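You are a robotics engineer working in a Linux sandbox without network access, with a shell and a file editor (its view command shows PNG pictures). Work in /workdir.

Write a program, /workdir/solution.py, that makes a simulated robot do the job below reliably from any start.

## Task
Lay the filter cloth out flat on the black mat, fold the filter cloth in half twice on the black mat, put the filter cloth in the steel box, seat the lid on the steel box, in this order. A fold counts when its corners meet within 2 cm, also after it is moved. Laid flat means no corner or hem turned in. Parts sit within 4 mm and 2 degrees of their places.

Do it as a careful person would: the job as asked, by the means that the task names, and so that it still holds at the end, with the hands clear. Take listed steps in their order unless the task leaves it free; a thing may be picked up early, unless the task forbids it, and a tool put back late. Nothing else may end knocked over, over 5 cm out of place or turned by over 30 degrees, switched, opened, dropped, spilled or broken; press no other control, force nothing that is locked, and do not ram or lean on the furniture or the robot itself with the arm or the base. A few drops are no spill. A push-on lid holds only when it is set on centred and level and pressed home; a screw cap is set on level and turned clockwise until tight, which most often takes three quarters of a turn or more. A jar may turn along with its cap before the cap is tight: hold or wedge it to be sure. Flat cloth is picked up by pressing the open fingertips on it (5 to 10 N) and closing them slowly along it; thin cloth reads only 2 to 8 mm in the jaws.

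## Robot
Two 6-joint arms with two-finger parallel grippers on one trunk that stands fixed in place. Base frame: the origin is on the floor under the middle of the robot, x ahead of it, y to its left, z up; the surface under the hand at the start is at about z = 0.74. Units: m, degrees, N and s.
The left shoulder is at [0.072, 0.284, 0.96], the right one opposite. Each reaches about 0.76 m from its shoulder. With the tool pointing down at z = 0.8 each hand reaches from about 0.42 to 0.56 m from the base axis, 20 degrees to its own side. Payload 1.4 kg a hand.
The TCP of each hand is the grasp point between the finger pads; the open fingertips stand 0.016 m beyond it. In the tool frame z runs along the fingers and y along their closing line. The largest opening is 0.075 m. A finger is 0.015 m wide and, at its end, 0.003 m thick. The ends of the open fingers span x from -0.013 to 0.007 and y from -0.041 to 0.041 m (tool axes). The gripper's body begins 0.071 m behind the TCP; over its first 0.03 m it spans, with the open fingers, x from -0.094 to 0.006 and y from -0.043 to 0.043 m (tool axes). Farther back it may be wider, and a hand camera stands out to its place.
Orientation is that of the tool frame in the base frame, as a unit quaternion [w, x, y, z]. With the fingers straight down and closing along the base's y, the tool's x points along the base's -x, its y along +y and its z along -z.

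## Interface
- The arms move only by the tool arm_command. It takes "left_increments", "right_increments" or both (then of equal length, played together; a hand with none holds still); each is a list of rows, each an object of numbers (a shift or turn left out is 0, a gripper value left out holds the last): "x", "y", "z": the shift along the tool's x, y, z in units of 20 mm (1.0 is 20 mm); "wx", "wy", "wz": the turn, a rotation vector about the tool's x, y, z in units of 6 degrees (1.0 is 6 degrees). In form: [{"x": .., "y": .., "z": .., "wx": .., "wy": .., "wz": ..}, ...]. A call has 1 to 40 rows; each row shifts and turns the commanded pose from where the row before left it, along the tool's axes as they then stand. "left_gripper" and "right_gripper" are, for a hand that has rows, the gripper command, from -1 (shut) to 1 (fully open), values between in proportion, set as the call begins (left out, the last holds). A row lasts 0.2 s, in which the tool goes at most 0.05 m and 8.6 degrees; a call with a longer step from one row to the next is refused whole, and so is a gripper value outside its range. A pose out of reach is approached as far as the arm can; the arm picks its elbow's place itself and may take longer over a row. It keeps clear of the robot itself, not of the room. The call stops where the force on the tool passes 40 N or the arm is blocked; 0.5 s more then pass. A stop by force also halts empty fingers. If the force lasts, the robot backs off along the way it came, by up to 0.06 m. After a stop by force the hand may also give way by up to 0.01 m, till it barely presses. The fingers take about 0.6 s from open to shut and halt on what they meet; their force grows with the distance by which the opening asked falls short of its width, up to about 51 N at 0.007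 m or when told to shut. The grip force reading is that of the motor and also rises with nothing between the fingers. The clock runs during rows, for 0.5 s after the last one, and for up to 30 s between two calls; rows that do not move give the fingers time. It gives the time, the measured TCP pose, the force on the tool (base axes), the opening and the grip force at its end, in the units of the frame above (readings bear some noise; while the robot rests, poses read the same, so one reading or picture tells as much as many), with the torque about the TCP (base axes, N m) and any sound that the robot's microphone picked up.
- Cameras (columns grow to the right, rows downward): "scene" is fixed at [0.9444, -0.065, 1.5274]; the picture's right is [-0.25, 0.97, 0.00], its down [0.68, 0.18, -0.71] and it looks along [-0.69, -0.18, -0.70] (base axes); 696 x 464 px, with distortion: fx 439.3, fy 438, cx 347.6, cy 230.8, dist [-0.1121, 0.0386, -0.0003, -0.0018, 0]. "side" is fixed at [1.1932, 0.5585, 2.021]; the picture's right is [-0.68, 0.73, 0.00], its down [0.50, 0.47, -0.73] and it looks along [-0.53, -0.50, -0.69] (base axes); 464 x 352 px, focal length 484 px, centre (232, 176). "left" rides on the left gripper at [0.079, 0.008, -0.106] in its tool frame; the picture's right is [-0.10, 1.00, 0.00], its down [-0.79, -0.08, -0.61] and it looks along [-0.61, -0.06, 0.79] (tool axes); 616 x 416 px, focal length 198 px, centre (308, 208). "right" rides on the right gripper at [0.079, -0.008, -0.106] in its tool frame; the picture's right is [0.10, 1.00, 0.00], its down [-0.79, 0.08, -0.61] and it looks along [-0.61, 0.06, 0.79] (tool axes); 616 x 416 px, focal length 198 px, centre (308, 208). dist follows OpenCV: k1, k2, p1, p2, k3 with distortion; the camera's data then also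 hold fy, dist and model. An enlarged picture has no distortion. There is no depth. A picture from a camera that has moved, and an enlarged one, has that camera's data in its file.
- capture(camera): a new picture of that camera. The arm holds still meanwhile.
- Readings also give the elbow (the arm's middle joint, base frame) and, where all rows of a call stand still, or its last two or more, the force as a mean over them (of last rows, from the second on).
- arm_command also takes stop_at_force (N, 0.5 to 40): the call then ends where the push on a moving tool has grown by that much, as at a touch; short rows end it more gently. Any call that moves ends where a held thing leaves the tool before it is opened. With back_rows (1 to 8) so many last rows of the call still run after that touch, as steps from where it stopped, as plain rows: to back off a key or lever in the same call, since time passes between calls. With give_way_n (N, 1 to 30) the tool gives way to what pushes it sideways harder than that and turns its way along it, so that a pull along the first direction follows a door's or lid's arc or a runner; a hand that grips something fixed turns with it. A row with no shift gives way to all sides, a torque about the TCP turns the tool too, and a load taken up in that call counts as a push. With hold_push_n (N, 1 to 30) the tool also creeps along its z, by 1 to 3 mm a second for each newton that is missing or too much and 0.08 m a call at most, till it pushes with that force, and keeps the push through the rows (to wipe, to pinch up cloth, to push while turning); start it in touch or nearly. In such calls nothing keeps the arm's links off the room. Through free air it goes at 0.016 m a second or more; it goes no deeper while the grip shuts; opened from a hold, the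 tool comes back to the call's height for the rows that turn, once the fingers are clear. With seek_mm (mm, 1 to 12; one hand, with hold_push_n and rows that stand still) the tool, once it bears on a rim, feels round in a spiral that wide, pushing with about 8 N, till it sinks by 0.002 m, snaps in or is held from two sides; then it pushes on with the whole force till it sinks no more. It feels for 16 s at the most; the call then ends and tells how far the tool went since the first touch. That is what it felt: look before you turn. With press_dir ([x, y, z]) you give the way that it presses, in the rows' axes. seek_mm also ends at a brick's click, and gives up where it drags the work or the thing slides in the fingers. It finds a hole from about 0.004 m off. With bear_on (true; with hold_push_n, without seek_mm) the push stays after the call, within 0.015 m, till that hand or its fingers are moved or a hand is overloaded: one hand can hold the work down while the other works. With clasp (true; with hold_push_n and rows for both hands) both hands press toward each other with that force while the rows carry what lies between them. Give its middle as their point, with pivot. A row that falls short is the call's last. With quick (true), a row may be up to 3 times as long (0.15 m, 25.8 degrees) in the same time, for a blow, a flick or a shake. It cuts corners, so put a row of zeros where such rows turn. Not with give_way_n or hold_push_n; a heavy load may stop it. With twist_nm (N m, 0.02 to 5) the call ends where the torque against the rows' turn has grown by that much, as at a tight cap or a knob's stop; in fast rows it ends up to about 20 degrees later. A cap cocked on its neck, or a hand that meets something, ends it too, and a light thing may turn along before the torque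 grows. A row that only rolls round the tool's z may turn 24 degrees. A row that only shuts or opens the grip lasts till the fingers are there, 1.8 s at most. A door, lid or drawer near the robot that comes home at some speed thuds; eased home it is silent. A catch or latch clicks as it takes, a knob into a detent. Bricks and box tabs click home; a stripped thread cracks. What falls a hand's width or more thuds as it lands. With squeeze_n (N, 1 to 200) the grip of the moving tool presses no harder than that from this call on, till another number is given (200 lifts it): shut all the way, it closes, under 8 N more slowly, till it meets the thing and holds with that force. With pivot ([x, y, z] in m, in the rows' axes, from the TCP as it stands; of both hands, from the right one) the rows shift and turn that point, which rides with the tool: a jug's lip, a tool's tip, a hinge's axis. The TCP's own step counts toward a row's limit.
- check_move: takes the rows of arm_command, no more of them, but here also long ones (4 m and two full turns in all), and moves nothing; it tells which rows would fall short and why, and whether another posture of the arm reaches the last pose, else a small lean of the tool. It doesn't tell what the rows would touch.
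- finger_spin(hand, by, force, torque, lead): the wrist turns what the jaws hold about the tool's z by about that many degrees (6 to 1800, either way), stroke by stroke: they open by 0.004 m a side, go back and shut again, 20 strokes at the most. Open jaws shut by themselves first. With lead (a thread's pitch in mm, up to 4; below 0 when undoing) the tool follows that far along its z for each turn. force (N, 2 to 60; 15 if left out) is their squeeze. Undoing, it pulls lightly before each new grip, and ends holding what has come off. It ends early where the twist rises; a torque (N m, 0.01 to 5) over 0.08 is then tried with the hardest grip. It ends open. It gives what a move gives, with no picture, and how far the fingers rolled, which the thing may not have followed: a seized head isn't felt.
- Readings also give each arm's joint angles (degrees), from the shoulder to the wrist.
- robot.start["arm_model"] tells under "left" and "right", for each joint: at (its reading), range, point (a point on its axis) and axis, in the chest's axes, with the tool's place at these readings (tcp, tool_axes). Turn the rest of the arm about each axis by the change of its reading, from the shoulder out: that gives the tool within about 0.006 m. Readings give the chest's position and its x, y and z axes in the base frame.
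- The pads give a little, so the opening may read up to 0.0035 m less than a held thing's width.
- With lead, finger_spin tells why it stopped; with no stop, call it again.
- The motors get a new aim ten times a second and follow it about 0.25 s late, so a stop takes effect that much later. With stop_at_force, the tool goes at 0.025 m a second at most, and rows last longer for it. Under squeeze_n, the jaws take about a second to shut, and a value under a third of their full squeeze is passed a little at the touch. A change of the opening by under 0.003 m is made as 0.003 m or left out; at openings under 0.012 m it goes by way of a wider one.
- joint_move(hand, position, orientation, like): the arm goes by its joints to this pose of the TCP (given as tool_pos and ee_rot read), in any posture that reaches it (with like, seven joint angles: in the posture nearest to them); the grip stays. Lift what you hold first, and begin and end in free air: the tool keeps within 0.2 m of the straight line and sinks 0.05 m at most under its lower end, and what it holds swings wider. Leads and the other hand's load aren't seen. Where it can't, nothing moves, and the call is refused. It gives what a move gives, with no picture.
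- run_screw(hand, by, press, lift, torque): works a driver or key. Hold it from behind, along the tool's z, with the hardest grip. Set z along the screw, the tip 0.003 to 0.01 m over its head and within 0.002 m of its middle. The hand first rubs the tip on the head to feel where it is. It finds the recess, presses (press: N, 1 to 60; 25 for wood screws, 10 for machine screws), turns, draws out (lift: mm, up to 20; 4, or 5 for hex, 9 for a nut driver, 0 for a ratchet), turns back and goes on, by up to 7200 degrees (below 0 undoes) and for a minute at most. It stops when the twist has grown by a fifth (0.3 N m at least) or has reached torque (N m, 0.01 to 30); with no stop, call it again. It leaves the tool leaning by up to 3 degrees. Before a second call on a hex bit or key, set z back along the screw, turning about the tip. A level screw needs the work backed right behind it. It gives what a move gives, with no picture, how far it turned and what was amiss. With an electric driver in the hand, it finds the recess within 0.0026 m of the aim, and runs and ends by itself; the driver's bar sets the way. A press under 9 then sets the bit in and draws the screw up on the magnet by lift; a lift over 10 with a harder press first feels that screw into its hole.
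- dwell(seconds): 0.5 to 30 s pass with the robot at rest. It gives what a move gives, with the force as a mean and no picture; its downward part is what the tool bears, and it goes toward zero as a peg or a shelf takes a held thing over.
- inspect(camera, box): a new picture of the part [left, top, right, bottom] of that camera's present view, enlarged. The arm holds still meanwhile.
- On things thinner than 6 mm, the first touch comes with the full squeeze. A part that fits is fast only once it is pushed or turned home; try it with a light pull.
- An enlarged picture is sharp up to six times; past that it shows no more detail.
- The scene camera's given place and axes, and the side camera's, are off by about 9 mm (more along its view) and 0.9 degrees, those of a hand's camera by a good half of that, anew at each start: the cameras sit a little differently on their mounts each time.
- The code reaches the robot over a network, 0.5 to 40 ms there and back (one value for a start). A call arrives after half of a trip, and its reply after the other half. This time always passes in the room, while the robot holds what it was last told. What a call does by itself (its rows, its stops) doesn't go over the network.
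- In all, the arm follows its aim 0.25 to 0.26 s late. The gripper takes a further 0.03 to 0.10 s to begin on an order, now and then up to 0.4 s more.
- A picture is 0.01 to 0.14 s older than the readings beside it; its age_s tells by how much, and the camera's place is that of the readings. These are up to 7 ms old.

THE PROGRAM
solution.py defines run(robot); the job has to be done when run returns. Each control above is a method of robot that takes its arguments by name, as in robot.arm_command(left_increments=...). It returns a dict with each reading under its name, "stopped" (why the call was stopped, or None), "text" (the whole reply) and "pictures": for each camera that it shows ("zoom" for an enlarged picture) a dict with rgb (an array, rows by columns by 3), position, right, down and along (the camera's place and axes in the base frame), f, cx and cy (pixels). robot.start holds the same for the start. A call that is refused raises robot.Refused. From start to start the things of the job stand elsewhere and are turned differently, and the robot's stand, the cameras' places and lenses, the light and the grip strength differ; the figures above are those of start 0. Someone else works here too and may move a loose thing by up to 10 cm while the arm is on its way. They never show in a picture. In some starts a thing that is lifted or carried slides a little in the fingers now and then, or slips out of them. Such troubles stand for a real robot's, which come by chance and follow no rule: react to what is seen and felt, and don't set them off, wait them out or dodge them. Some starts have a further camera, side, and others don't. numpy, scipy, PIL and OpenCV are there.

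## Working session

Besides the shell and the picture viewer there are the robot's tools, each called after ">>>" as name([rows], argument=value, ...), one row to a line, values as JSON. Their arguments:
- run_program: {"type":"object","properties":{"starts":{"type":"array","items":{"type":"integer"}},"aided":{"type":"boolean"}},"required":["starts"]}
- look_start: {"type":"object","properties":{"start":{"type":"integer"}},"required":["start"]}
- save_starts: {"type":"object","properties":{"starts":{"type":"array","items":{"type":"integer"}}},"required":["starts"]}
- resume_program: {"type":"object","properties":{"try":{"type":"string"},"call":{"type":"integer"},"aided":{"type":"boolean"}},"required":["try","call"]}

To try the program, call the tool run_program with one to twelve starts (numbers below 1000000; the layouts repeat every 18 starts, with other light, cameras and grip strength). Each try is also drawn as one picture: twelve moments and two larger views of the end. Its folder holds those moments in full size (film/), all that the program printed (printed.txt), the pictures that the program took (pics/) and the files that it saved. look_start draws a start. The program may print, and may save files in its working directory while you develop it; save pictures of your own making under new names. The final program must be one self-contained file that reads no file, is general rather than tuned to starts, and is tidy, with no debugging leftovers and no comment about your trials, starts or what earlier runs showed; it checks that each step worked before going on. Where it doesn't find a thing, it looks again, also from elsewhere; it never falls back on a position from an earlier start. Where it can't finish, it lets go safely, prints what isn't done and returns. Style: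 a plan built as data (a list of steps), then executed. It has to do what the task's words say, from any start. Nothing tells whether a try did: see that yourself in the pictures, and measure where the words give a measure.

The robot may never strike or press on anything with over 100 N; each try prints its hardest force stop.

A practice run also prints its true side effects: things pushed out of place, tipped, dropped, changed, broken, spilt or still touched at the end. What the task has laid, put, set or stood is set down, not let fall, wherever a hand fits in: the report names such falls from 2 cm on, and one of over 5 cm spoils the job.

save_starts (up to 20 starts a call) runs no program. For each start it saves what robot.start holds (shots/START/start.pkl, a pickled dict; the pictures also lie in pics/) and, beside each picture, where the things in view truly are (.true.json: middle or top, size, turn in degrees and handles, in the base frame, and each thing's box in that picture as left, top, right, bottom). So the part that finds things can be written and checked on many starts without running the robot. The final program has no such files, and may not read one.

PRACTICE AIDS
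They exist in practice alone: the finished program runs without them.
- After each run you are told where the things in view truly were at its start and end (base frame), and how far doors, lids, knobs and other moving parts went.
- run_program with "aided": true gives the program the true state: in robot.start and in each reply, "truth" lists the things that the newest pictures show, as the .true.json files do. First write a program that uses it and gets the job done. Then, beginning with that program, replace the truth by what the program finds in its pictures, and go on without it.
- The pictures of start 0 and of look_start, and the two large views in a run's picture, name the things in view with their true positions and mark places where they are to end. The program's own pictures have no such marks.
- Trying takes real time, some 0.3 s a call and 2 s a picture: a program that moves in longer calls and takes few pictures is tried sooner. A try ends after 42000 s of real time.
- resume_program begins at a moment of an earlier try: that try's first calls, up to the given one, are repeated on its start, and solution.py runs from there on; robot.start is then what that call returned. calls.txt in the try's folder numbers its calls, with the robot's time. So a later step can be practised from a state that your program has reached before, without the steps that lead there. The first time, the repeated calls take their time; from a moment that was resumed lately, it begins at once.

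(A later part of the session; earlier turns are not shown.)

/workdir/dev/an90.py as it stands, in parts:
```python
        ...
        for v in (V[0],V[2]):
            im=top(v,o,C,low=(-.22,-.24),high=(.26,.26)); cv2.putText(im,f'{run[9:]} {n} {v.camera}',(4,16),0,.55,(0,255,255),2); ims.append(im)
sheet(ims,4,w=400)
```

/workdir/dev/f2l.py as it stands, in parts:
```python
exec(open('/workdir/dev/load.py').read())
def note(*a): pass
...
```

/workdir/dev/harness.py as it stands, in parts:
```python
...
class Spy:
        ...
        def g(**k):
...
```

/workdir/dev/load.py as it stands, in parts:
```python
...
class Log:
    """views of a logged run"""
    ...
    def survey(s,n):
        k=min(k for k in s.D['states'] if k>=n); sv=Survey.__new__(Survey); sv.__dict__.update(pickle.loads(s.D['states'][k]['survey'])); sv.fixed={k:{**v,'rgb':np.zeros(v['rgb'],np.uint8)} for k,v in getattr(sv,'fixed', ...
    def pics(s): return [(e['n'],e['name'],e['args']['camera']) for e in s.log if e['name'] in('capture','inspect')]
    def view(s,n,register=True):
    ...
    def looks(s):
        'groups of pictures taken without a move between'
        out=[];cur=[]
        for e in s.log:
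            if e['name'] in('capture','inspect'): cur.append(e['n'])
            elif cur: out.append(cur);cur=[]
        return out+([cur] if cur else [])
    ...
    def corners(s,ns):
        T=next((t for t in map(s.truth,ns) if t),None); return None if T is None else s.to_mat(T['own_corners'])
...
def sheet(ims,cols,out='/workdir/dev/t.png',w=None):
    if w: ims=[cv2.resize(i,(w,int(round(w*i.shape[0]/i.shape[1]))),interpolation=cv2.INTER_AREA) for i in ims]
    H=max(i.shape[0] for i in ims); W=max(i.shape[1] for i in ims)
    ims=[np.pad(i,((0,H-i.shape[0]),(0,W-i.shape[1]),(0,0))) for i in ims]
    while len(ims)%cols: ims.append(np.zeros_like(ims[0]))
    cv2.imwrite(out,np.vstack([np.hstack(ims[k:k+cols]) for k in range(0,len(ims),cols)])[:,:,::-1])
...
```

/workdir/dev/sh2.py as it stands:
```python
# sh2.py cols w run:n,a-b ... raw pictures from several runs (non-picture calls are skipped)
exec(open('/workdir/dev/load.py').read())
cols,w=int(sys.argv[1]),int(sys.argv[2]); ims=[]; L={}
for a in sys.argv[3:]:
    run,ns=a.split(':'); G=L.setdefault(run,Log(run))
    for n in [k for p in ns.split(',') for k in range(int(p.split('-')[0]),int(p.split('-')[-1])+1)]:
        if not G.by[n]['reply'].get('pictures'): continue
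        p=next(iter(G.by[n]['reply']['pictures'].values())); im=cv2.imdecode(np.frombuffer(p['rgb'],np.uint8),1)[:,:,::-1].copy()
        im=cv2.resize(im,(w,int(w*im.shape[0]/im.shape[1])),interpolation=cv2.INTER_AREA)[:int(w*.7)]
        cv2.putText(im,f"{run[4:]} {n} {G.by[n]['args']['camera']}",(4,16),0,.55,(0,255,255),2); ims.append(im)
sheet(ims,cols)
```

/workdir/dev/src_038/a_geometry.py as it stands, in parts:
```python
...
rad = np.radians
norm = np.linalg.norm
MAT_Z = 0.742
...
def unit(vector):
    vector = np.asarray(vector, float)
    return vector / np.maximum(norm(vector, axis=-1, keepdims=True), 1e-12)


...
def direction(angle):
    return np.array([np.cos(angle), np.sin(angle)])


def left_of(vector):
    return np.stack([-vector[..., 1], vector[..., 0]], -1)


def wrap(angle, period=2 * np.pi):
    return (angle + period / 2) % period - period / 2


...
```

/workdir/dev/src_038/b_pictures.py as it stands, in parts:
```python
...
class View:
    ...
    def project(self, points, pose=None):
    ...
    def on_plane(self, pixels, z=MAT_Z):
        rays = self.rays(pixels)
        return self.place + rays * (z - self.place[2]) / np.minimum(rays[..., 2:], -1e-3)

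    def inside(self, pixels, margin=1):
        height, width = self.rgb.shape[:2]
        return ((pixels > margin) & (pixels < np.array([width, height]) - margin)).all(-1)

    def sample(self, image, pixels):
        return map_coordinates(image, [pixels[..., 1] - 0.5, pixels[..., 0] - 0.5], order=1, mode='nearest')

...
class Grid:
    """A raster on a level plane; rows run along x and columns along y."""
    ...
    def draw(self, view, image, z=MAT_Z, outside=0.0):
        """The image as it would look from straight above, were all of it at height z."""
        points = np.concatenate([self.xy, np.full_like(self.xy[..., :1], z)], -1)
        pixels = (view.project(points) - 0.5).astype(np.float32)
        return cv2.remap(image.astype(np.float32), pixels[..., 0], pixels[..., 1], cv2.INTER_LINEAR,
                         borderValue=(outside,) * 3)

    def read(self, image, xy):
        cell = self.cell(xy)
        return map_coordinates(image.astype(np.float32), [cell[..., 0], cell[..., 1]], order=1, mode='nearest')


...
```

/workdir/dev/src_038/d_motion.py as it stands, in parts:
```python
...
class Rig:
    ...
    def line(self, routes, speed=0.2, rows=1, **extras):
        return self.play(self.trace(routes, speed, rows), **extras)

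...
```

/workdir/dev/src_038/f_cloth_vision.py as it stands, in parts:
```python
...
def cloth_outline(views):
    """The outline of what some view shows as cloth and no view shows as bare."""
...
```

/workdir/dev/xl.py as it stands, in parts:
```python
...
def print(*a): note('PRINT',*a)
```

View /workdir/dev/t.png

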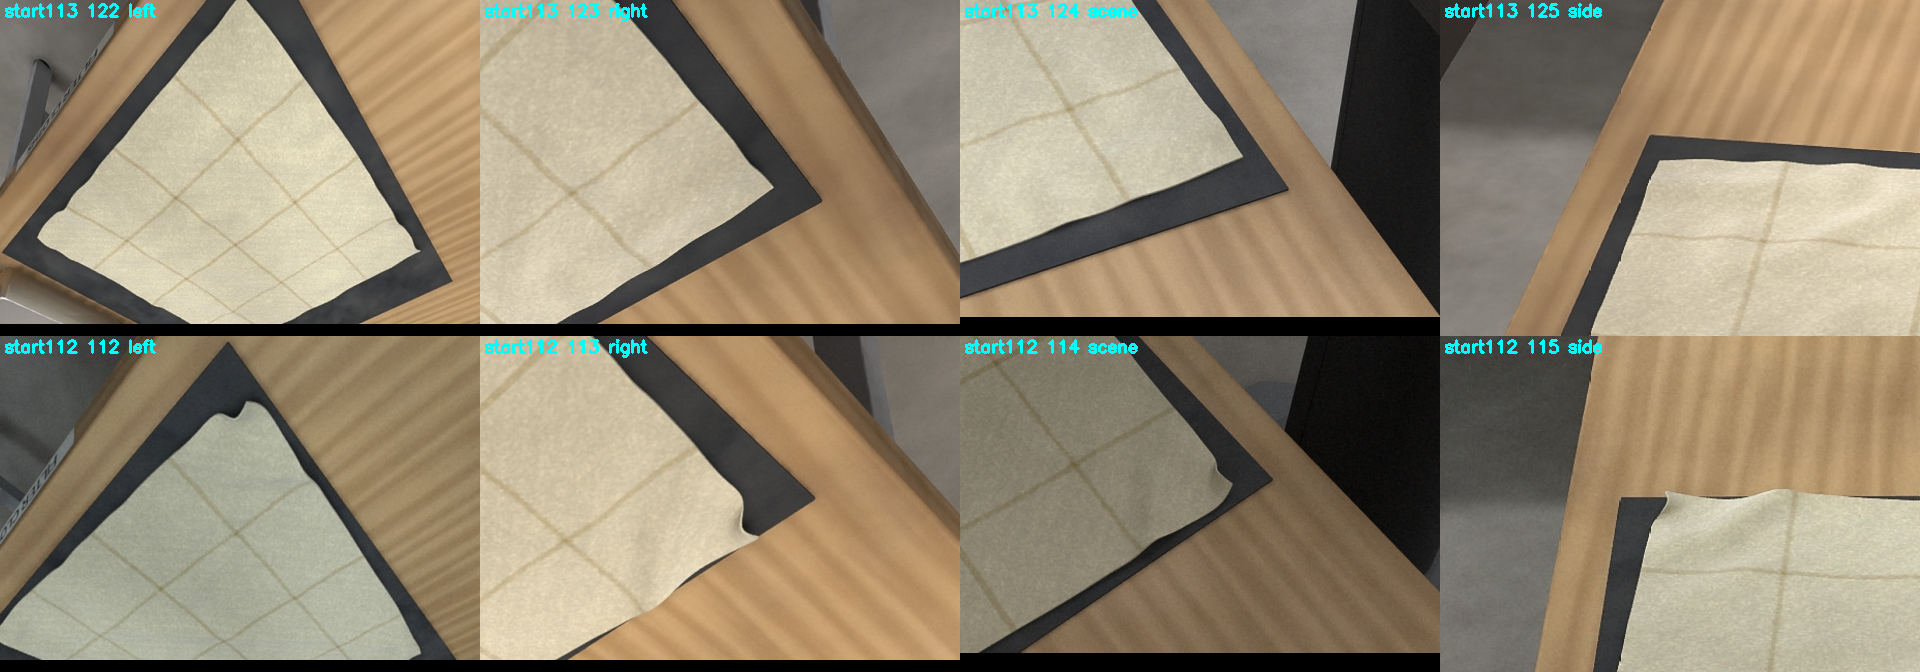

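```bash
cd /workdir && cat > dev/an97.py <<'E'
exec(open('/workdir/dev/load.py').read())
def note(*a): pass
ims=[]
for a in sys.argv[1:]:
    run,ns=a.split(':'); G=Log(run)
    for n in [k for p in ns.split(',') for k in range(int(p.split('-')[0]),int(p.split('-')[-1])+1)]:
        v=G.view(n); L=next(l for l in G.looks() if l[0]<=n<=l[-1]); C=G.corners(L)
        m=C[:,:2].mean(0); c=v.on_plane(np.array(v.rgb.shape[1::-1])/2)[:2]; k=norm(C[:,:2]-c,axis=1).argmin()
        ctr=C[k,:2]+.085*unit(m-C[k,:2]); g=Grid(ctr-.048,ctr+.048,.0004)
        im=g.draw(v,np.log(v.rgb.astype(np.float32).mean(2)+4))[:240,:240]
        hp=im-cv2.GaussianBlur(im,(0,0),10); w=np.outer(np.hanning(240),np.hanning(240))
        P=np.fft.fftshift(np.abs(np.fft.fft2(hp*w))**2); P=np.log(cv2.GaussianBlur(P,(0,0),1.5)+1e-3)[60:180,60:180]
        A=np.uint8(np.clip(128+hp*2500,0,255)); B=cv2.resize(np.uint8(np.clip((P-P.max()+6)*42,0,255)),(240,240))
        im=np.dstack([np.hstack([A,B])]*3).copy(); d=unit(C[1,:2]-C[3,:2])
        cv2.line(im,(30,30),tuple(int(x) for x in 30+25*d[::-1]),(255,0,0),2); cv2.putText(im,f'{run[9:]} {n} {v.camera}',(4,232),0,.5,(0,255,255),1); ims.append(im)
sheet(ims,4)
E
python3 dev/an97.py 038_start113:122-125,134-137 038_start112:112-115,124-127
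```

```text
(no output)
```

View /workdir/dev/t.png

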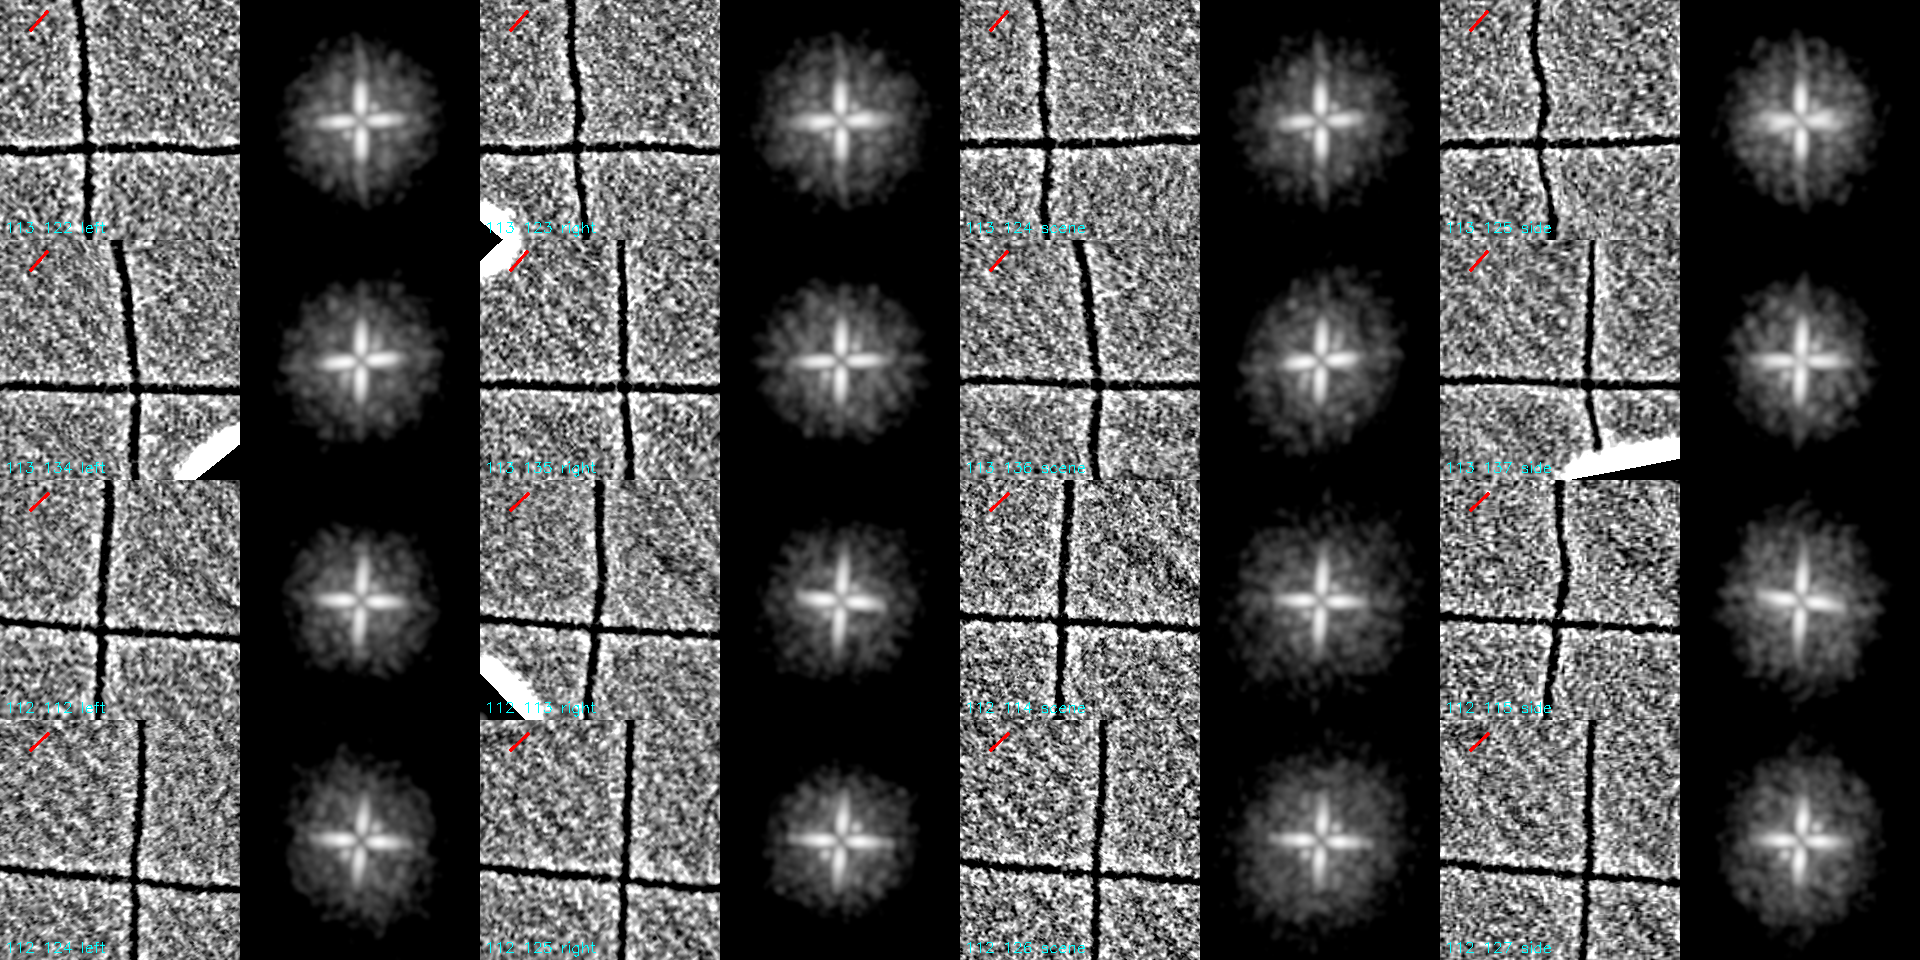

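```bash
cd /workdir && cat > dev/an98.py <<'E'
exec(open('/workdir/dev/load.py').read())
def note(*a): pass
import re
def twill(view,middle,ahead,lam,sig):
    steps=np.arange(-.125,.125,.001); pts=middle+steps[:,None,None]*ahead+steps[:,None]*left_of(ahead)
    px=view.project(np.dstack([pts,np.full(pts.shape[:2],MAT_Z+.002)]))
    ok=view.inside(px)&(view.sample(np.uint8(view.hidden),px)==0)
    if ok.mean()<.98: return np.nan
    light=view.sample(view.logs.mean(2),px); light=light-cv2.GaussianBlur(light,(0,0),6)
    E=[]
    for th in (np.pi/4,-np.pi/4):
        r=[cv2.filter2D(light,-1,cv2.getGaborKernel((6*sig+1,)*2,sig,th,lam,1,ps,cv2.CV_32F)) for ps in(0,np.pi/2)]
        E.append(np.median(np.hypot(*r)))
    return np.log(E[0]/E[1])
R=[]
for f in sorted(sum((glob.glob(f'/workdir/runs/{p}*/notes.txt') for p in sys.argv[1:]),[])):
    run=f.split('/')[3]
    try: G=Log(run)
    except Exception: continue
    for l in open(f):
        m=re.search(r'^\[(\d+) .*== area (\S+) open (\S+).*?(\[\[.*?\]\])',l)
        if not m or float(m[2])<.095: continue
        n=int(m[1]); C=np.array(eval(m[4]))/1e3
        L=next(l for l in G.looks() if l[0]<=n<=l[-1]); ins=[k for k in L if G.by[k]['name']=='inspect']
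        nf=len(G.survey(n).fixed); V=[G.view(k) for k in L[:2]+ins[nf:2*nf]]
        o=cloth_outline(V); mid,_,ang=cv2.minAreaRect(np.float32(o.points)); ahead=direction(wrap(rad(ang),np.pi/2))
        d=C[1,:2]-C[3,:2]; sgn=np.sign((d@ahead)*(d@left_of(ahead)))
        row=[[sgn*twill(v,np.array(mid),ahead,lam,sig) for v in V]+[np.nan]*(4-len(V)) for lam,sig in((7,6),(10,8),(13,10))]
        R.append(row); print(run[9:],n,int(sgn),np.round(row,2).tolist(),flush=True)
R=np.array(R); print(np.nanmean(R,0),np.nanstd(R,0),np.nanmin(R,0),sep='\n')
E
time python3 dev/an98.py 038 | tail -50
```

```text
111 159 1 [[0.97, -0.05, 0.32, 0.5], [1.36, 0.01, 1.17, 1.26], [0.74, -0.36, 0.41, 0.47]]
111 196 1 [[1.16, -0.18, 0.36, 0.59], [1.48, -0.07, 1.1, 1.18], [0.76, -0.11, 0.55, 0.42]]
111 233 1 [[0.91, -0.13, 0.31, 0.52], [1.22, 0.11, 1.17, 1.24], [0.54, -0.12, 0.48, 0.39]]
112 78 1 [[0.96, -0.02, 0.07, 0.19], [1.07, 0.02, 0.6, 0.81], [0.6, -0.39, 0.08, 0.24]]
112 111 -1 [[-0.25, 1.24, 0.38, 0.32], [-0.67, 1.43, 0.99, 1.09], [-0.66, 0.63, 0.26, 0.36]]
112 148 -1 [[-0.37, 1.16, 0.44, 0.26], [-0.56, 1.35, 1.01, 1.01], [-0.55, 0.38, 0.37, 0.37]]
112 339 1 [[0.72, -0.21, 0.0, 0.41], [0.92, -0.14, 0.64, 0.91], [0.62, -0.36, 0.12, 0.25]]
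112 372 -1 [[-0.42, 1.13, 0.34, 0.34], [-0.48, 1.35, 0.91, 0.99], [-0.45, 0.51, 0.24, 0.41]]
112 405 1 [[1.09, -0.13, 0.01, 0.19], [1.22, -0.11, 0.53, 0.8], [0.75, -0.29, 0.02, 0.37]]
112 450 -1 [[-0.35, 1.24, 0.43, 0.25], [-0.54, 1.33, 0.98, 0.95], [-0.6, 0.54, 0.32, 0.48]]
112 481 1 [[1.07, -0.17, 0.07, 0.22], [1.34, -0.15, 0.69, 0.86], [0.5, -0.35, 0.28, 0.38]]
113 121 -1 [[0.16, 0.91, 0.42, 0.26], [0.21, 1.18, 1.02, 0.89], [-0.17, 0.37, 0.28, 0.27]]
115 105 -1 [[-0.22, 1.39, 0.37, 0.27], [0.0, 1.79, 1.09, 1.06], [-0.18, 0.69, 0.41, 0.34]]
115 142 -1 [[-0.09, 1.39, 0.29, 0.19], [0.09, 1.72, 1.08, 1.06], [-0.23, 0.68, 0.41, 0.44]]
117 110 -1 [[0.19, 0.94, 0.57, 0.07], [0.32, 1.58, 1.14, 0.87], [-0.19, 0.78, 0.35, 0.31]]
117 157 1 [[1.02, -0.42, 0.01, 0.39], [1.25, -0.95, 0.69, 1.06], [0.47, -0.82, 0.1, 0.48]]
117 194 1 [[1.04, -0.33, -0.0, 0.47], [1.29, -0.89, 0.73, 1.11], [0.54, -0.76, 0.18, 0.41]]
117 241 1 [[1.14, -0.14, -0.06, 0.45], [1.23, -1.1, 0.76, 0.94], [0.5, -0.92, 0.29, 0.33]]
117 455 -1 [[0.19, 0.93, 0.5, 0.03], [0.28, 1.65, 1.17, 0.78], [-0.21, 0.8, 0.46, 0.08]]
117 500 -1 [[0.03, 0.97, 0.42, 0.07], [0.25, 1.62, 1.17, 0.85], [-0.24, 0.73, 0.4, 0.24]]
119 264 -1 [[nan, 1.01, 0.31, 0.26], [nan, 1.03, 1.07, 1.01], [nan, 0.56, 0.42, 0.32]]
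119 306 -1 [[-0.41, 1.02, 0.28, 0.25], [-0.4, 1.08, 1.09, 1.04], [-0.45, 0.47, 0.44, 0.36]]
119 343 -1 [[-0.52, 0.93, 0.31, 0.19], [-0.41, 1.08, 1.12, 1.04], [-0.49, 0.4, 0.46, 0.31]]
120 124 1 [[1.26, -0.37, 0.33, 0.22], [1.28, -0.25, 1.08, 0.93], [0.51, -0.35, 0.36, 0.37]]
120 161 1 [[1.15, -0.33, 0.28, 0.19], [1.4, -0.35, 1.13, 0.99], [0.53, -0.4, 0.38, 0.35]]
120 210 -1 [[0.04, 0.78, 0.26, 0.52], [-0.06, 1.05, 1.23, 1.25], [-0.28, 0.58, 0.58, 0.43]]
122 76 1 [[1.06, -0.04, 0.15, 0.25], [1.27, 0.26, 0.83, 0.97], [0.54, -0.07, 0.25, 0.33]]
122 123 -1 [[-0.02, 0.91, 0.47, 0.38], [-0.33, 1.03, 1.21, 1.13], [-0.53, 0.34, 0.49, 0.44]]
122 160 -1 [[-0.01, nan, 0.43, 0.32], [-0.26, nan, 1.27, 1.14], [-0.6, nan, 0.5, 0.51]]
122 197 -1 [[-0.01, nan, 0.4, 0.29], [-0.16, nan, 1.27, 1.13], [-0.43, nan, 0.5, 0.48]]
122 241 1 [[1.01, -0.08, 0.14, 0.33], [1.27, 0.06, 0.92, 1.11], [0.61, -0.32, 0.23, 0.38]]
124 120 -1 [[-0.14, 1.06, 0.26, 0.13], [-0.84, 0.98, 1.11, 0.81], [-0.68, 0.44, 0.43, 0.18]]
124 157 -1 [[-0.19, 1.03, 0.27, 0.13], [-0.65, 1.05, 1.11, 0.87], [-0.52, 0.44, 0.42, 0.17]]
124 353 1 [[0.82, -0.44, 0.36, 0.66], [1.47, -0.43, 1.11, 1.09], [0.67, -0.39, 0.39, 0.46]]
124 381 -1 [[-0.3, 0.87, 0.34, 0.04], [-0.73, 1.03, 1.22, 0.84], [-0.54, 0.54, 0.49, 0.21]]
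124 414 1 [[0.78, -0.42, 0.24, 0.58], [1.39, -0.2, 1.13, 1.17], [0.81, -0.44, 0.38, 0.42]]
124 451 1 [[0.88, -0.37, 0.25, 0.63], [1.74, -0.14, 1.16, 1.1], [0.75, -0.31, 0.43, 0.39]]
[[0.399 0.431 0.279 0.306]
 [0.48  0.544 1.018 1.009]
 [0.068 0.089 0.354 0.355]]
[[0.599 0.656 0.154 0.166]
 [0.833 0.84  0.198 0.134]
 [0.537 0.509 0.132 0.098]]
[[-0.519 -0.436 -0.056  0.029]
 [-0.845 -1.101  0.531  0.783]
 [-0.684 -0.92   0.02   0.081]]
real	0m34.254s
user	0m33.016s
sys	0m1.993s
```

```bash
cd /workdir && ls dev | grep src_ | tail -4; diff dev/src_037/h_cloth_steps.py src/h_cloth_steps.py | sed -n 1,200p | grep -A60 "FOLD_ARC\|def fold_route" | head -90; cat dev/ed.py
```

```text
src_037
src_038
src_corner_folds
src_hang_f2
< def fold_route(scoop, other, goal, arc=FOLD_ARC):
<     """Joint angles that carry a scooped corner over onto the goal, and how badly the arm manages that."""
---
> def fold_route(scoop, other, end, arc=FOLD_ARC):
>     """Joint angles that carry a scooped corner over to this place, and how badly the arm manages that."""
379,380d389
<     held = start - scoop.shove - scoop.xy
<     end = goal - held + (2 * held @ along - 0.011) * along
412c421,422
<     goals = [corner.xy + 0.002 * corner.inward + 0.006 * job.site.ahead for corner in (near_left, near_right)]
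---
>     goals = [corner.xy + 0.012 * job.site.ahead - side * (0.01 if side == job.hem_side else 0.006) * job.site.left
>              for corner, side in ((near_left, 1), (near_right, -1))]
418c428
<     loose.thinnest, loose.shove = DOUBLED, 0.004 * loose.bisector - 0.009 * job.site.ahead
---
>     loose.thinnest = DOUBLED
def sub(p,*pairs):
    p='/workdir/'+p; s=open(p).read()
    for a,b in pairs:
        assert s.count(a)==1,(p,a,s.count(a)); s=s.replace(a,b)
    open(p,'w').write(s)
def between(p,a,b,new):
    p='/workdir/'+p; s=open(p).read(); i=s.index(a); j=s.index(b,i+1) if b else len(s)
    open(p,'w').write(s[:i]+new+s[j:])
```

```bash
cd /workdir && cat src/f_steel_vision.py src/j_lid.py
```

```text
# ---------------------------------------------------------------- seeing the box and the lid

BOX_HALF, BOX_RIM = 0.1015, 0.048
LID_HALF, LID_ON_TABLE, LID_ON_BOX = 0.105, 0.008, 0.0515
KNOB_RADIUS, KNOB_MIDDLE, KNOB_TOP = 0.016, 0.018, 0.026
SEARCH_GRID = Grid((-0.38, -0.56), (0.40, 0.34), 0.003)
ACROSS_EDGE = np.arange(-0.02, 0.02001, 0.00025)


def mean_over(image, offsets):
    """For each cell of the search grid, the image's mean over these offsets from it."""
    cells = np.int32(np.round(offsets / SEARCH_GRID.step))
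    reach = np.abs(cells).max()
    kernel = np.zeros((2 * reach + 1,) * 2, np.float32)
    np.add.at(kernel, tuple((cells + reach).T), 1 / len(cells))
    return cv2.filter2D(image, -1, kernel, borderType=cv2.BORDER_CONSTANT)


def edge_field(views, height):
    """The edges that the views show at this height, as strength times the phase of twice their normal's heading."""
    total, weight = 0, 0.2
    for view in views:
        image = SEARCH_GRID.draw(view, view.logs, MAT_Z + height)
        usable = cv2.erode(np.float32(SEARCH_GRID.draw(view, ~view.hidden, MAT_Z + height) > 0.99), disc(1))
        slope = (cv2.Sobel(image, -1, 0, 1) + 1j * cv2.Sobel(image, -1, 1, 0)) / 4
        field = (slope ** 2).mean(-1)
        total = total + usable * np.clip((np.sqrt(np.abs(field)) - 0.1) / 0.15, 0, 1) * np.exp(1j * np.angle(field))
        weight = weight + usable
    return np.complex64(total / weight)


def search_square(views, half, height, yaws, bonus):
    """The square whose four sides best fit the edges in the views, with a bonus by place; and its score."""
    field, best = edge_field(views, height), (-np.inf,)
    along = np.linspace(-0.85, 0.85, 60)[:, None] * half
    for yaw in yaws:
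        score = bonus
        for normal in (direction(yaw), direction(yaw + np.pi / 2)):
            edges = np.maximum((field * np.exp(-2j * heading(normal))).real, 0).astype(np.float32)
            lines = np.sqrt(np.maximum(mean_over(edges, along * left_of(normal)), 0))
            shift = np.int32(np.round(half * normal / SEARCH_GRID.step))
            score = score + np.roll(lines, shift, (0, 1)) + np.roll(lines, -shift, (0, 1))
        cell = np.unravel_index(score.argmax(), score.shape)
        best = max(best, (score[cell], yaw, *SEARCH_GRID.place(cell)))
    return Square(best[2:], best[1], half, height), best[0]


def knob_likeness(views, height):
    """For each place, how much it looks like a black knob on a grey plate at this height."""
    ring = np.array([radius * direction(angle) for radius in (0.06, 0.085) for angle in np.arange(0, 6.2, 0.2)])
    total, weight = 0, 0.2
    for view in views:
        plate = mean_over(SEARCH_GRID.draw(view, view.logs[..., 1], MAT_Z + height), ring)
        grey = mean_over(SEARCH_GRID.draw(view, view.grey(), MAT_Z + height), ring)
        z = MAT_Z + height + KNOB_MIDDLE
        knob = cv2.blur(SEARCH_GRID.draw(view, view.logs[..., 1], z), (5, 5))
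        usable = SEARCH_GRID.draw(view, ~view.hidden, z) > 0.99
        total, weight = total + usable * grey * np.clip((plate - knob) / 0.7, 0, 1), weight + usable
    return total / weight


def side_profiles(view, square):
    """For each stretch of the square's sides that the view shows: its side and middle, the colours across it,
    the width of a pixel there, and how far outward it would seem to lie for each metre that it lay higher."""
    for side in range(4):
        normal = direction(square.yaw + side * np.pi / 2)
        for place in np.linspace(-0.68, 0.68, 5) * square.half:
            along = place + np.linspace(-0.014, 0.014, 9)[:, None, None]
            points = square.top(square.middle + along * left_of(normal) + (square.half + ACROSS_EDGE)[:, None] * normal)
            pixels, spot = view.project(points), points[4, len(ACROSS_EDGE) // 2]
            middle = pixels[:, len(ACROSS_EDGE) // 2]
            if view.inside(middle, 4).all() and not view.hidden[tuple(np.int32(middle).T[::-1])].any():
                colours = np.stack([view.sample(view.logs[..., c], pixels).mean(0) for c in range(3)], -1)
                span = abs(left_of(unit(middle[-1] - middle[0])) @ (pixels[4, -1] - pixels[4, 0]))
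                ray = spot - view.place
                yield side, spot[:2], colours, np.ptp(ACROSS_EDGE) / span, ray[:2] @ normal / -ray[2]


def rim_brightness(colours, pixel):
    """How much brighter each offset is than both its neighbourhoods."""
    light, gap = colours[:, 2], int(max(0.0025, 2.2 * pixel) / 0.00025)
    light = gaussian_filter1d(light, 2)
    return light - np.maximum(np.roll(light, gap), np.roll(light, -gap))


def rim_offset(colours, pixel, reach):
    brightness = rim_brightness(colours, pixel) * (np.abs(ACROSS_EDGE) < reach)
    return ACROSS_EDGE[brightness.argmax()] if brightness.max() > 0.06 else None


def plate_offset(colours, pixel, reach):
    """The first sharp change of colour on the way out from a plain plate."""
    gap = int(max(0.0005, pixel) / 0.00025)
    change = norm(np.roll(colours, -gap, 0) - np.roll(colours, gap, 0), axis=1) * (np.abs(ACROSS_EDGE) < reach)
    peaks = (change > max(0.4 * change.max(), 0.12)) & (change >= np.roll(change, -1))
    return ACROSS_EDGE[peaks.argmax()] if peaks.any() else None


def fit_square(views, square, offset_in, play=0.0005):
    """The square moved onto the edges that the views show near its sides, its top free by so much; else None."""
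    freedom = np.diag([0.02, 0.02, 0.2, 0.0007, play, 4 * play, 4 * play]) ** 2
    for reach in (0.011, 0.005):
        found = [(side, *(spot - square.middle), offset_in(colours, pixel, reach), pixel, shift)
                 for view in views for side, spot, colours, pixel, shift in side_profiles(view, square)]
        count, found = len(found), np.array([row for row in found if row[3] is not None]).reshape(-1, 6)
        side, x, y, offset, pixel, shift = found.T
        if len(set(side % 2)) < 2 or len(found) < 6:
            return None
        normal, noise = direction(square.yaw + side * np.pi / 2), 0.0005 + pixel / 2
        slopes = np.c_[normal.T, x * normal[1] - y * normal[0], np.ones(len(side)), shift, shift * x, shift * y]
        change = robust_fit(lambda trial: (slopes @ trial - offset) / noise, freedom, np.zeros(7), 1.0)[0]
        square = Square(square.middle + change[:2], square.yaw + change[2], square.half, square.height + change[4],
                        square.slope + change[5:])
    fits = np.abs(slopes @ change - offset) < 2 * noise
    return square if fits.sum() > 0.5 * count else None


def fit_lid(views, lid):
    return fit_square(views, lid, plate_offset, 0.006)


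def fit_box(views, box):
    return fit_square(views, Square(box.middle, box.yaw, BOX_HALF, BOX_RIM), rim_offset)


def find_lid(views):
    """The lid on the table or on the box; where it lies askew, a square of no size under its knob."""
    heights = np.linspace(LID_ON_TABLE, LID_ON_BOX, 7)
    maps = np.array([knob_likeness(views, height) for height in heights])
    note('knob', maps.max((1, 2)))
    if maps.max() < 0.35:
        return None
    level, *cell = np.argwhere(maps > 0.9 * maps.max()).T
    knob = SEARCH_GRID.place(np.median(cell, 1))
    near = 2.0 * (norm(SEARCH_GRID.xy - knob, axis=-1) < 0.025)
    found = [search_square(views, LID_HALF, height, rad(np.arange(0, 90, 3)), near) for height in heights[[0, -1]]]
    fits = [fit_lid(views, square) for square, _ in sorted(found, key=lambda pair: -pair[1])]
    return next((lid for lid in fits if lid and norm(lid.middle - knob) < 0.02),
                Square(knob, 0.0, 0.0, heights[level].mean()))


def find_box(views, lid):
    """The open box, which does not stand where the lid lies."""
    taken = np.float32(norm(SEARCH_GRID.xy - lid.middle, axis=-1) < LID_HALF) if lid else 0
    square, score = search_square(views, BOX_HALF, BOX_RIM, rad(np.arange(-45, 45, 3)), -2 * taken)
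    note('box score', float(score))
    return fit_box(views, square) if score > 2.6 else None


def rim_shows(view, lid):
    """Whether a view from above shows the box's bright rim outside some side of the lid."""
    ridges = [[], [], [], []]
    for side, _, colours, pixel, _ in side_profiles(view, lid):
        grey = colours[:, 0] - colours[:, 1] - view.white[0] < 0.13
        ridges[side].append((rim_brightness(colours, pixel) * grey * (np.abs(ACROSS_EDGE - 0.01) < 0.0075)).max())
    note('   ridges', *[float(np.median(side)) if len(side) > 2 else None for side in ridges])
    return any(len(side) > 2 and np.median(side) > 0.25 for side in ridges)


def hide(views, lid):
    """Mark in the views what the lid covers."""
    for view in views:
        outline = view.project(lid.top(Square(lid.middle, lid.yaw, lid.half + 0.005).corners()))
        view.hidden = cv2.fillConvexPoly(np.uint8(view.hidden), np.int32(outline), 1) > 0
    return views


# ---------------------------------------------------------------- the lid

LID_WEIGHT = 4.0
KNOB_BITE = 0.012
KNOB_WIDTHS = (0.024, 0.036)
CARRY_HEIGHT = LID_ON_BOX + 0.028
SEATING_SHY = 0.0035
NUDGE = 0.008
FINGER_FRONT = 0.006


def overhead_pose(hand, square, ahead):
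    """A pose from which the hand's camera looks down on the square, so far ahead of its middle."""
    way = hand.outward(square.middle)
    facing = way + np.pi / 2 + wrap(square.yaw - way, np.pi / 2)
    axes = grip_axes(facing, rad(20), facing - rad(120))
    camera = at(square.middle + ahead * direction(facing), square.height + 0.39)
    return hand.reach(camera + axes @ (TCP_TO_TIP - hand.survey.mount[hand.name][0]), axes)


def knob_joints(hand, lid, axes, back=0.0, rise=0.0):
    return hand.joints(at(lid.middle, lid.height + KNOB_MIDDLE + rise) + (KNOB_BITE - back) * axes[:, 2], axes)


def knob_axes(hand, lid, goals):
    """The most upright axes with which the hand holds the knob both here and at the goals."""
    for elbow, intrusion in ((ELBOW_SPARE + rad(5), 0.0), (ELBOW_SPARE, 0.0), (0.0, 0.0), (0.0, 0.006), (0.0, 0.012)):
        for tilt in rad(np.arange(0, 53, 2)):
            for swing in rad([0, 15, -15, 30, -30]):
                axes = grip_axes(hand.outward(lid.middle) + swing, tilt)
                poses = (knob_joints(hand, place, about_z(wrap(place.yaw - lid.yaw, np.pi / 2)) @ axes, rise=rise)
                         for place in [lid] + goals for rise in (0.004, CARRY_HEIGHT - place.height))
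                if all(q[2] > elbow and hand.can_take(q, intrusion) for q in poses):
                    return axes
    raise Failed('the lid is out of reach')


class Carried:
    """The lid in a hand, as it was last seen."""

    def __init__(self, hand, lid):
        self.hand = hand
        self.fix(lid)

    def fix(self, lid):
        tip, axes = self.hand.pose()
        level = turn(np.r_[left_of(lid.slope), 0])
        self.lid = lid
        self.offset, self.axes = level @ (tip - at(lid.middle, lid.height)), level @ axes

    def joints(self, xy, height, yaw):
        turned = about_z(wrap(yaw - self.lid.yaw, np.pi / 2))
        return self.hand.joints(at(xy, height) + turned @ self.offset, turned @ self.axes)

    def expected(self):
        """Where the lid is now, if it has not slid."""
        tip, axes = self.hand.pose()
        turned = axes @ self.axes.T
        middle = tip - turned @ self.offset
        return Square(middle, self.lid.yaw + heading(turned[:, 0]), LID_HALF, middle[2] - MAT_Z, -turned[:2, 2])

    def held(self):
        return KNOB_WIDTHS[0] < self.hand.width < KNOB_WIDTHS[1]

    def move(self, rig, stops, speed, **extras):
        went = rig.line({self.hand: [self.joints(*stop) for stop in stops]}, speed, **extras)
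        if not went or not self.held():
            raise Failed('the lid met something' if self.held() else 'the lid is not in the hand')

    def look(self, views):
        """Learn from these pictures how the lid has slid in the hand."""
        lid = self.expected()
        near = 2.0 * (norm(SEARCH_GRID.xy - lid.middle, axis=-1) < 0.025)
        seen = fit_lid(views, lid) or fit_lid(views, search_square(
            views, LID_HALF, lid.height, lid.yaw + rad(np.arange(-15, 16, 3)), near)[0])
        stage_lid('carried', lid, seen)
        self.fix(seen or lid)
        return self.expected()

    def set_down(self, rig, place):
        """Carry the lid to this place on the table, lower it and let it go."""
        now = self.expected()
        self.move(rig, [(now.middle, CARRY_HEIGHT, now.yaw), (place.middle, CARRY_HEIGHT, place.yaw),
                        (place.middle, LID_ON_TABLE + 0.015, place.yaw)], 0.12)
        self.move(rig, [(place.middle, LID_ON_TABLE, place.yaw)], 0.03)
        leave_knob(rig)


def take_lid(job, goals):
    """Grip the knob and lift the lid clear of the box's rim."""
    rig, hand, lid = job.rig, job.rig.right, job.lid
    for name in ('lid', 'knob', 'box') if lid.height > BOX_RIM - 0.01 else ('lid', 'knob'):
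        rig.obstacles.pop(name, None)
    axes, rise = knob_axes(hand, lid, goals), 0.0 if lid.half else 0.004
    note('knob tilt', round(np.degrees(np.arccos(-axes[2, 2]))))
    rig.travel({hand: knob_joints(hand, lid, axes, 0.05, 0.03), rig.left: watch_pose(rig.left, goals[0].middle)},
               openings={hand: 0.065})
    if lid.half:
        lid = fit_lid(rig.close_views([rig.left], [at(lid.middle, lid.height)], 0.15) + [rig.glance(hand)], lid)
        stage_lid('before grip', job.lid, lid)
        if lid is None:
            raise Failed('the lid is no longer where it was')
    if not rig.line({hand: [knob_joints(hand, lid, axes, back, rise + 0.1 * back) for back in (0.03, 0)]}, speed=0.07):
        raise Failed('the fingers met the lid')
    rig.settle([hand], 0.002)
    rig.grip({hand: 0.0}, rows=4, squeeze_n=200)
    closing = unit(axes[:2, 1])
    middle = lid.middle + ((hand.tip[:2] - lid.middle) @ closing) * closing
    job.carried = carried = Carried(hand, Square(middle, lid.yaw, LID_HALF, lid.height))
    carried.move(rig, [(middle, lid.height + 0.002, lid.yaw)], 0.05)
    hand.burden = LID_WEIGHT
    carried.move(rig, [(middle, lid.height + 0.015, lid.yaw), (middle, CARRY_HEIGHT + 6 * rise, lid.yaw)], 0.1)
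    return carried


def draw_back(rig, hand):
    tip, axes = hand.pose()
    rig.line({hand: [hand.reach(tip - 0.035 * axes[:, 2] + 0.03 * UP, axes, hand.q)]}, speed=0.12)


def leave_knob(rig):
    hand = rig.right
    hand.burden = 0.0
    rig.play({hand: [hand.q]})
    rig.grip({hand: 0.06}, rows=3)
    draw_back(rig, hand)


def parking_place(job):
    """A place on the table behind the box, clear of the mat."""
    behind = max(job.box.corners()[:, 0].max() + LID_HALF + 0.03, np.clip(job.lid.middle[0], 0.135, 0.18))
    return Square((behind, -0.34), 0.0, LID_HALF, LID_ON_TABLE)


def lid_aside(job):
    site = Square(job.site.middle, heading(job.site.ahead), CLOTH_SIDE / 2)
    corners = job.lid.corners()
    return site.outside(np.linspace(corners, np.roll(corners, 1, 0), 20)).min() > 0.022


def park_lid(job):
    place = parking_place(job)
    take_lid(job, [place]).set_down(job.rig, place)


def bring_over_box(job, carried, beside):
    """Measure the box with the lid held beside it, and carry the lid over it; again if the box moves meanwhile."""
    rig, last = job.rig, None
    for _ in range(3):
        carried.move(rig, [(beside.middle, CARRY_HEIGHT, beside.yaw)], 0.15)
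        views = rig.close_views([rig.left], [at(job.box.middle, BOX_RIM), at(beside.middle, BOX_RIM)], 0.19)
        lid = carried.look(views)
        box = fit_box(hide(views, lid), job.box) or find_box(views, lid)
        stage_box('beside', box)
        if box is None:
            break
        job.box = box
        carried.move(rig, [(box.middle, CARRY_HEIGHT, box.yaw)], 0.12)
        views = rig.close_views([rig.left], [at(box.middle, BOX_RIM)], 0.15)
        under = fit_box(hide(views, carried.look(views)), box)
        stage_box('under lid', under)
        if any(other and norm(other.middle - box.middle) < most for other, most in ((under, 0.012), (last, 0.003))):
            return box
        last = box
    raise Failed('the box is not where it was')


def nudge(rig, hand, way, length):
    """Move the fingertips so far this level way, pushing harder where they fall short."""
    push, end = np.r_[way, 0], hand.tip + length * np.r_[way, 0]
    goal = hand.shifted(hand.q, end)
    for force in (1, 2, 3, 4.5):
        rig.line({hand: [goal]}, speed=0.025, loads={hand: hand.bearing(force * push)})
        note('   nudged', force, np.array([(end - hand.tip) @ push, (end - hand.tip) @ np.r_[left_of(way), 0], end[2] - hand.tip[2]]))
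        if (end - hand.tip) @ push < 0.002:
            break


def seat_lid(job):
    """Set the lid down a little short of its place, and nudge it sideways and then ahead, so that its lip drops in."""
    rig, hand, box = job.rig, job.rig.right, job.box
    beside = Square(box.middle + [0.19, 0], box.yaw, LID_HALF, CARRY_HEIGHT)
    carried = take_lid(job, [Square(box.middle, box.yaw, LID_HALF, LID_ON_BOX), beside])
    box = bring_over_box(job, carried, beside)
    facing = heading(-hand.pose()[1][:, 0])
    ahead = direction(facing + wrap(box.yaw - facing, np.pi / 2))
    aside = left_of(ahead) * (-1) ** job.tries[seat_lid]
    aim = box.middle - SEATING_SHY * (ahead + aside)
    carried.move(rig, [(aim, LID_ON_BOX + 0.013, box.yaw)], 0.05, rows=3)
    rig.settle([hand], 0.0012, 3)
    carried.move(rig, [(aim, LID_ON_BOX + 0.003, box.yaw)], 0.02)
    hand.burden = 0.0
    rig.play({hand: [hand.q]})
    stage_lid('unloaded', carried.expected(), None, aim)
    (tip, axes), knob, play = hand.pose(), carried.expected().middle, 0.005
    rig.grip({hand: 2 * (KNOB_RADIUS + play)}, rows=3)
    stage_lid('let go', carried.expected(), None, aim)
    nudge(rig, hand, aside, play + NUDGE)
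    stage_lid('nudged aside', carried.expected(), None, aim)
    knob = at(knob + max((hand.tip - tip)[:2] @ aside - play, 0) * aside, LID_ON_BOX + KNOB_MIDDLE + 0.002)
    behind = knob - (KNOB_RADIUS + FINGER_FRONT + 0.012) * np.r_[ahead, 0]
    ready = hand.reach(behind, axes, hand.q)
    rig.line({hand: [ready]}, speed=0.06, openings={hand: 0.06})
    rig.grip({hand: 0.013}, rows=2)
    stage_lid('behind', carried.expected(), None, aim)
    nudge(rig, hand, ahead, (behind - hand.tip)[:2] @ ahead + 0.012 + NUDGE)
    stage_lid('nudged ahead', carried.expected(), None, aim)
    rig.line({hand: [ready]}, speed=0.08)
    draw_back(rig, hand)


def seated(job):
    """Whether the lid lies level on the rim, and no part of the rim shows beside it from above."""
    rig, lid = job.rig, job.lid
    if not lid.half or lid.height < BOX_RIM or norm(lid.middle - job.box.middle) > 0.03:
        return False
    above = []
    for ahead in (-0.01, 0.06):
        rig.travel({rig.right: overhead_pose(rig.right, lid, ahead)})
        above.append(rig.zoom(rig.look('right'), [at(lid.middle, lid.height)], 0.14))
    lid = fit_lid(rig.close_views([rig.left], [at(lid.middle, lid.height)], 0.14) + above, lid)
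    stage_lid('END', job.lid, lid)
    return (lid is not None and lid.height < LID_ON_BOX + 0.0018 and norm(lid.slope) < rad(0.85)
            and not any([rim_shows(view, lid) for view in above]))
```

```bash
cd /workdir && cut -c1-220 runs/038_start114/notes.txt | head -60; python3 - <<'E'
exec(open('/workdir/dev/load.py').read())
G=Log('038_start114'); print([p for p in G.pics() if 20<p[0]<70])
E
```

```text
[12 14s] #### find the box and the lid 1
[19 17s] knob [952, 952, 938, 933, 718, 625, 625]
[19 17s] box score 3.465
[26 24s] == area 0.0268 open 0.290 top 0.803 [[-18, 334, 1], [-19, 203, 1], [-54, 132, 1], [-167, 325, -1]] D [79, 131, 149, 192, 205, 224]
[26 24s] #### make room for the cloth 1
[26 24s] knob tilt 22
[32 30s]    before grip | true-box [288.  56.] -14.0d z-43.0 tilt 1 | thought [0.5 0.4] 0.3d z0.3 sl[-0.4  0.1] | seen [0.3 0.2] 0.2d z0.5 sl[-0.3  0.2]
[37 37s] PRINT make room for the cloth: the lid is not in the hand
[47 45s] == area 0.0269 open 0.290 top 0.803 [[-18, 334, 1], [-19, 203, 1], [-54, 132, 1], [-167, 325, -1]] D [79, 131, 149, 192, 205, 224]
[47 45s] knob [769, 745, 713, 684, 649, 625, 625]
[47 45s]    THINGS lid [-55. 154.] 12.0d z3.0 sl[0. 0.] 0.000 box [-0.1 -2.9] 0.2d z0.0 sl[-0.  0.]
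[47 45s] #### make room for the cloth 2
[47 45s] knob tilt 24
[53 59s] PRINT make room for the cloth: the lid is not in the hand
[63 67s] == area 0.0268 open 0.290 top 0.803 [[-18, 334, 1], [-19, 203, 1], [-54, 132, 1], [-167, 325, -1]] D [79, 131, 149, 192, 205, 224]
[63 67s] knob [766, 744, 712, 685, 649, 625, 625]
[63 67s]    THINGS lid [-55. 154.] 12.0d z3.3 sl[0. 0.] 0.000 box [-0.  -3.1] 0.2d z0.0 sl[-0.  0.]
[63 67s] #### make room for the cloth 3
[63 67s] knob tilt 24
[67 79s] PRINT make room for the cloth: the lid is not in the hand
[77 87s] == area 0.0267 open 0.290 top 0.803 [[-18, 334, 1], [-19, 203, 1], [-54, 132, 1], [-167, 325, -1]] D [79, 131, 149, 192, 205, 224]
[77 87s] knob [768, 743, 711, 688, 648, 625, 625]
[77 87s]    THINGS lid [-55. 154.] 12.0d z3.2 sl[0. 0.] 0.000 box [-0.1 -3.2] 0.2d z0.1 sl[-0.  0.]
[77 87s] #### make room for the cloth 4
[77 87s] knob tilt 24
[82 100s] PRINT make room for the cloth: the lid is not in the hand
[92 108s] == area 0.0268 open 0.290 top 0.803 [[-18, 334, 1], [-19, 203, 1], [-54, 132, 1], [-167, 325, -1]] D [79, 131, 149, 192, 205, 224]
[92 108s] knob [766, 746, 714, 683, 650, 625, 625]
[92 108s]    THINGS lid [-55. 154.] 12.0d z3.4 sl[0. 0.] 0.000 box [-0.  -2.8] 0.2d z0.1 sl[0. 0.]
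[92 108s] LEFT UNDONE ['make room for the cloth', 'spread the cloth out', 'lay its corners flat', 'turn the cloth the right way', 'fold the cloth in half', 'fold the cloth in half again', 'put the cloth in the box', 'sea
[(21, 'capture', 'left'), (22, 'capture', 'right'), (23, 'inspect', 'scene'), (24, 'inspect', 'side'), (25, 'inspect', 'scene'), (26, 'inspect', 'side'), (28, 'inspect', 'scene'), (29, 'inspect', 'side'), (30, 'capture', 'left'), (31, 'inspect', 'left'), (32, 'capture', 'right'), (42, 'capture', 'left'), (43, 'capture', 'right'), (44, 'inspect', 'scene'), (45, 'inspect', 'side'), (46, 'inspect', 'scene'), (47, 'inspect', 'side'), (58, 'capture', 'left'), (59, 'capture', 'right'), (60, 'inspect', 'scene'), (61, 'inspect', 'side'), (62, 'inspect', 'scene'), (63, 'inspect', 'side')]
```

```bash
cd /workdir && python3 dev/sh2.py 3 560 038_start114:23,42-46
```

```text
(no output)
```

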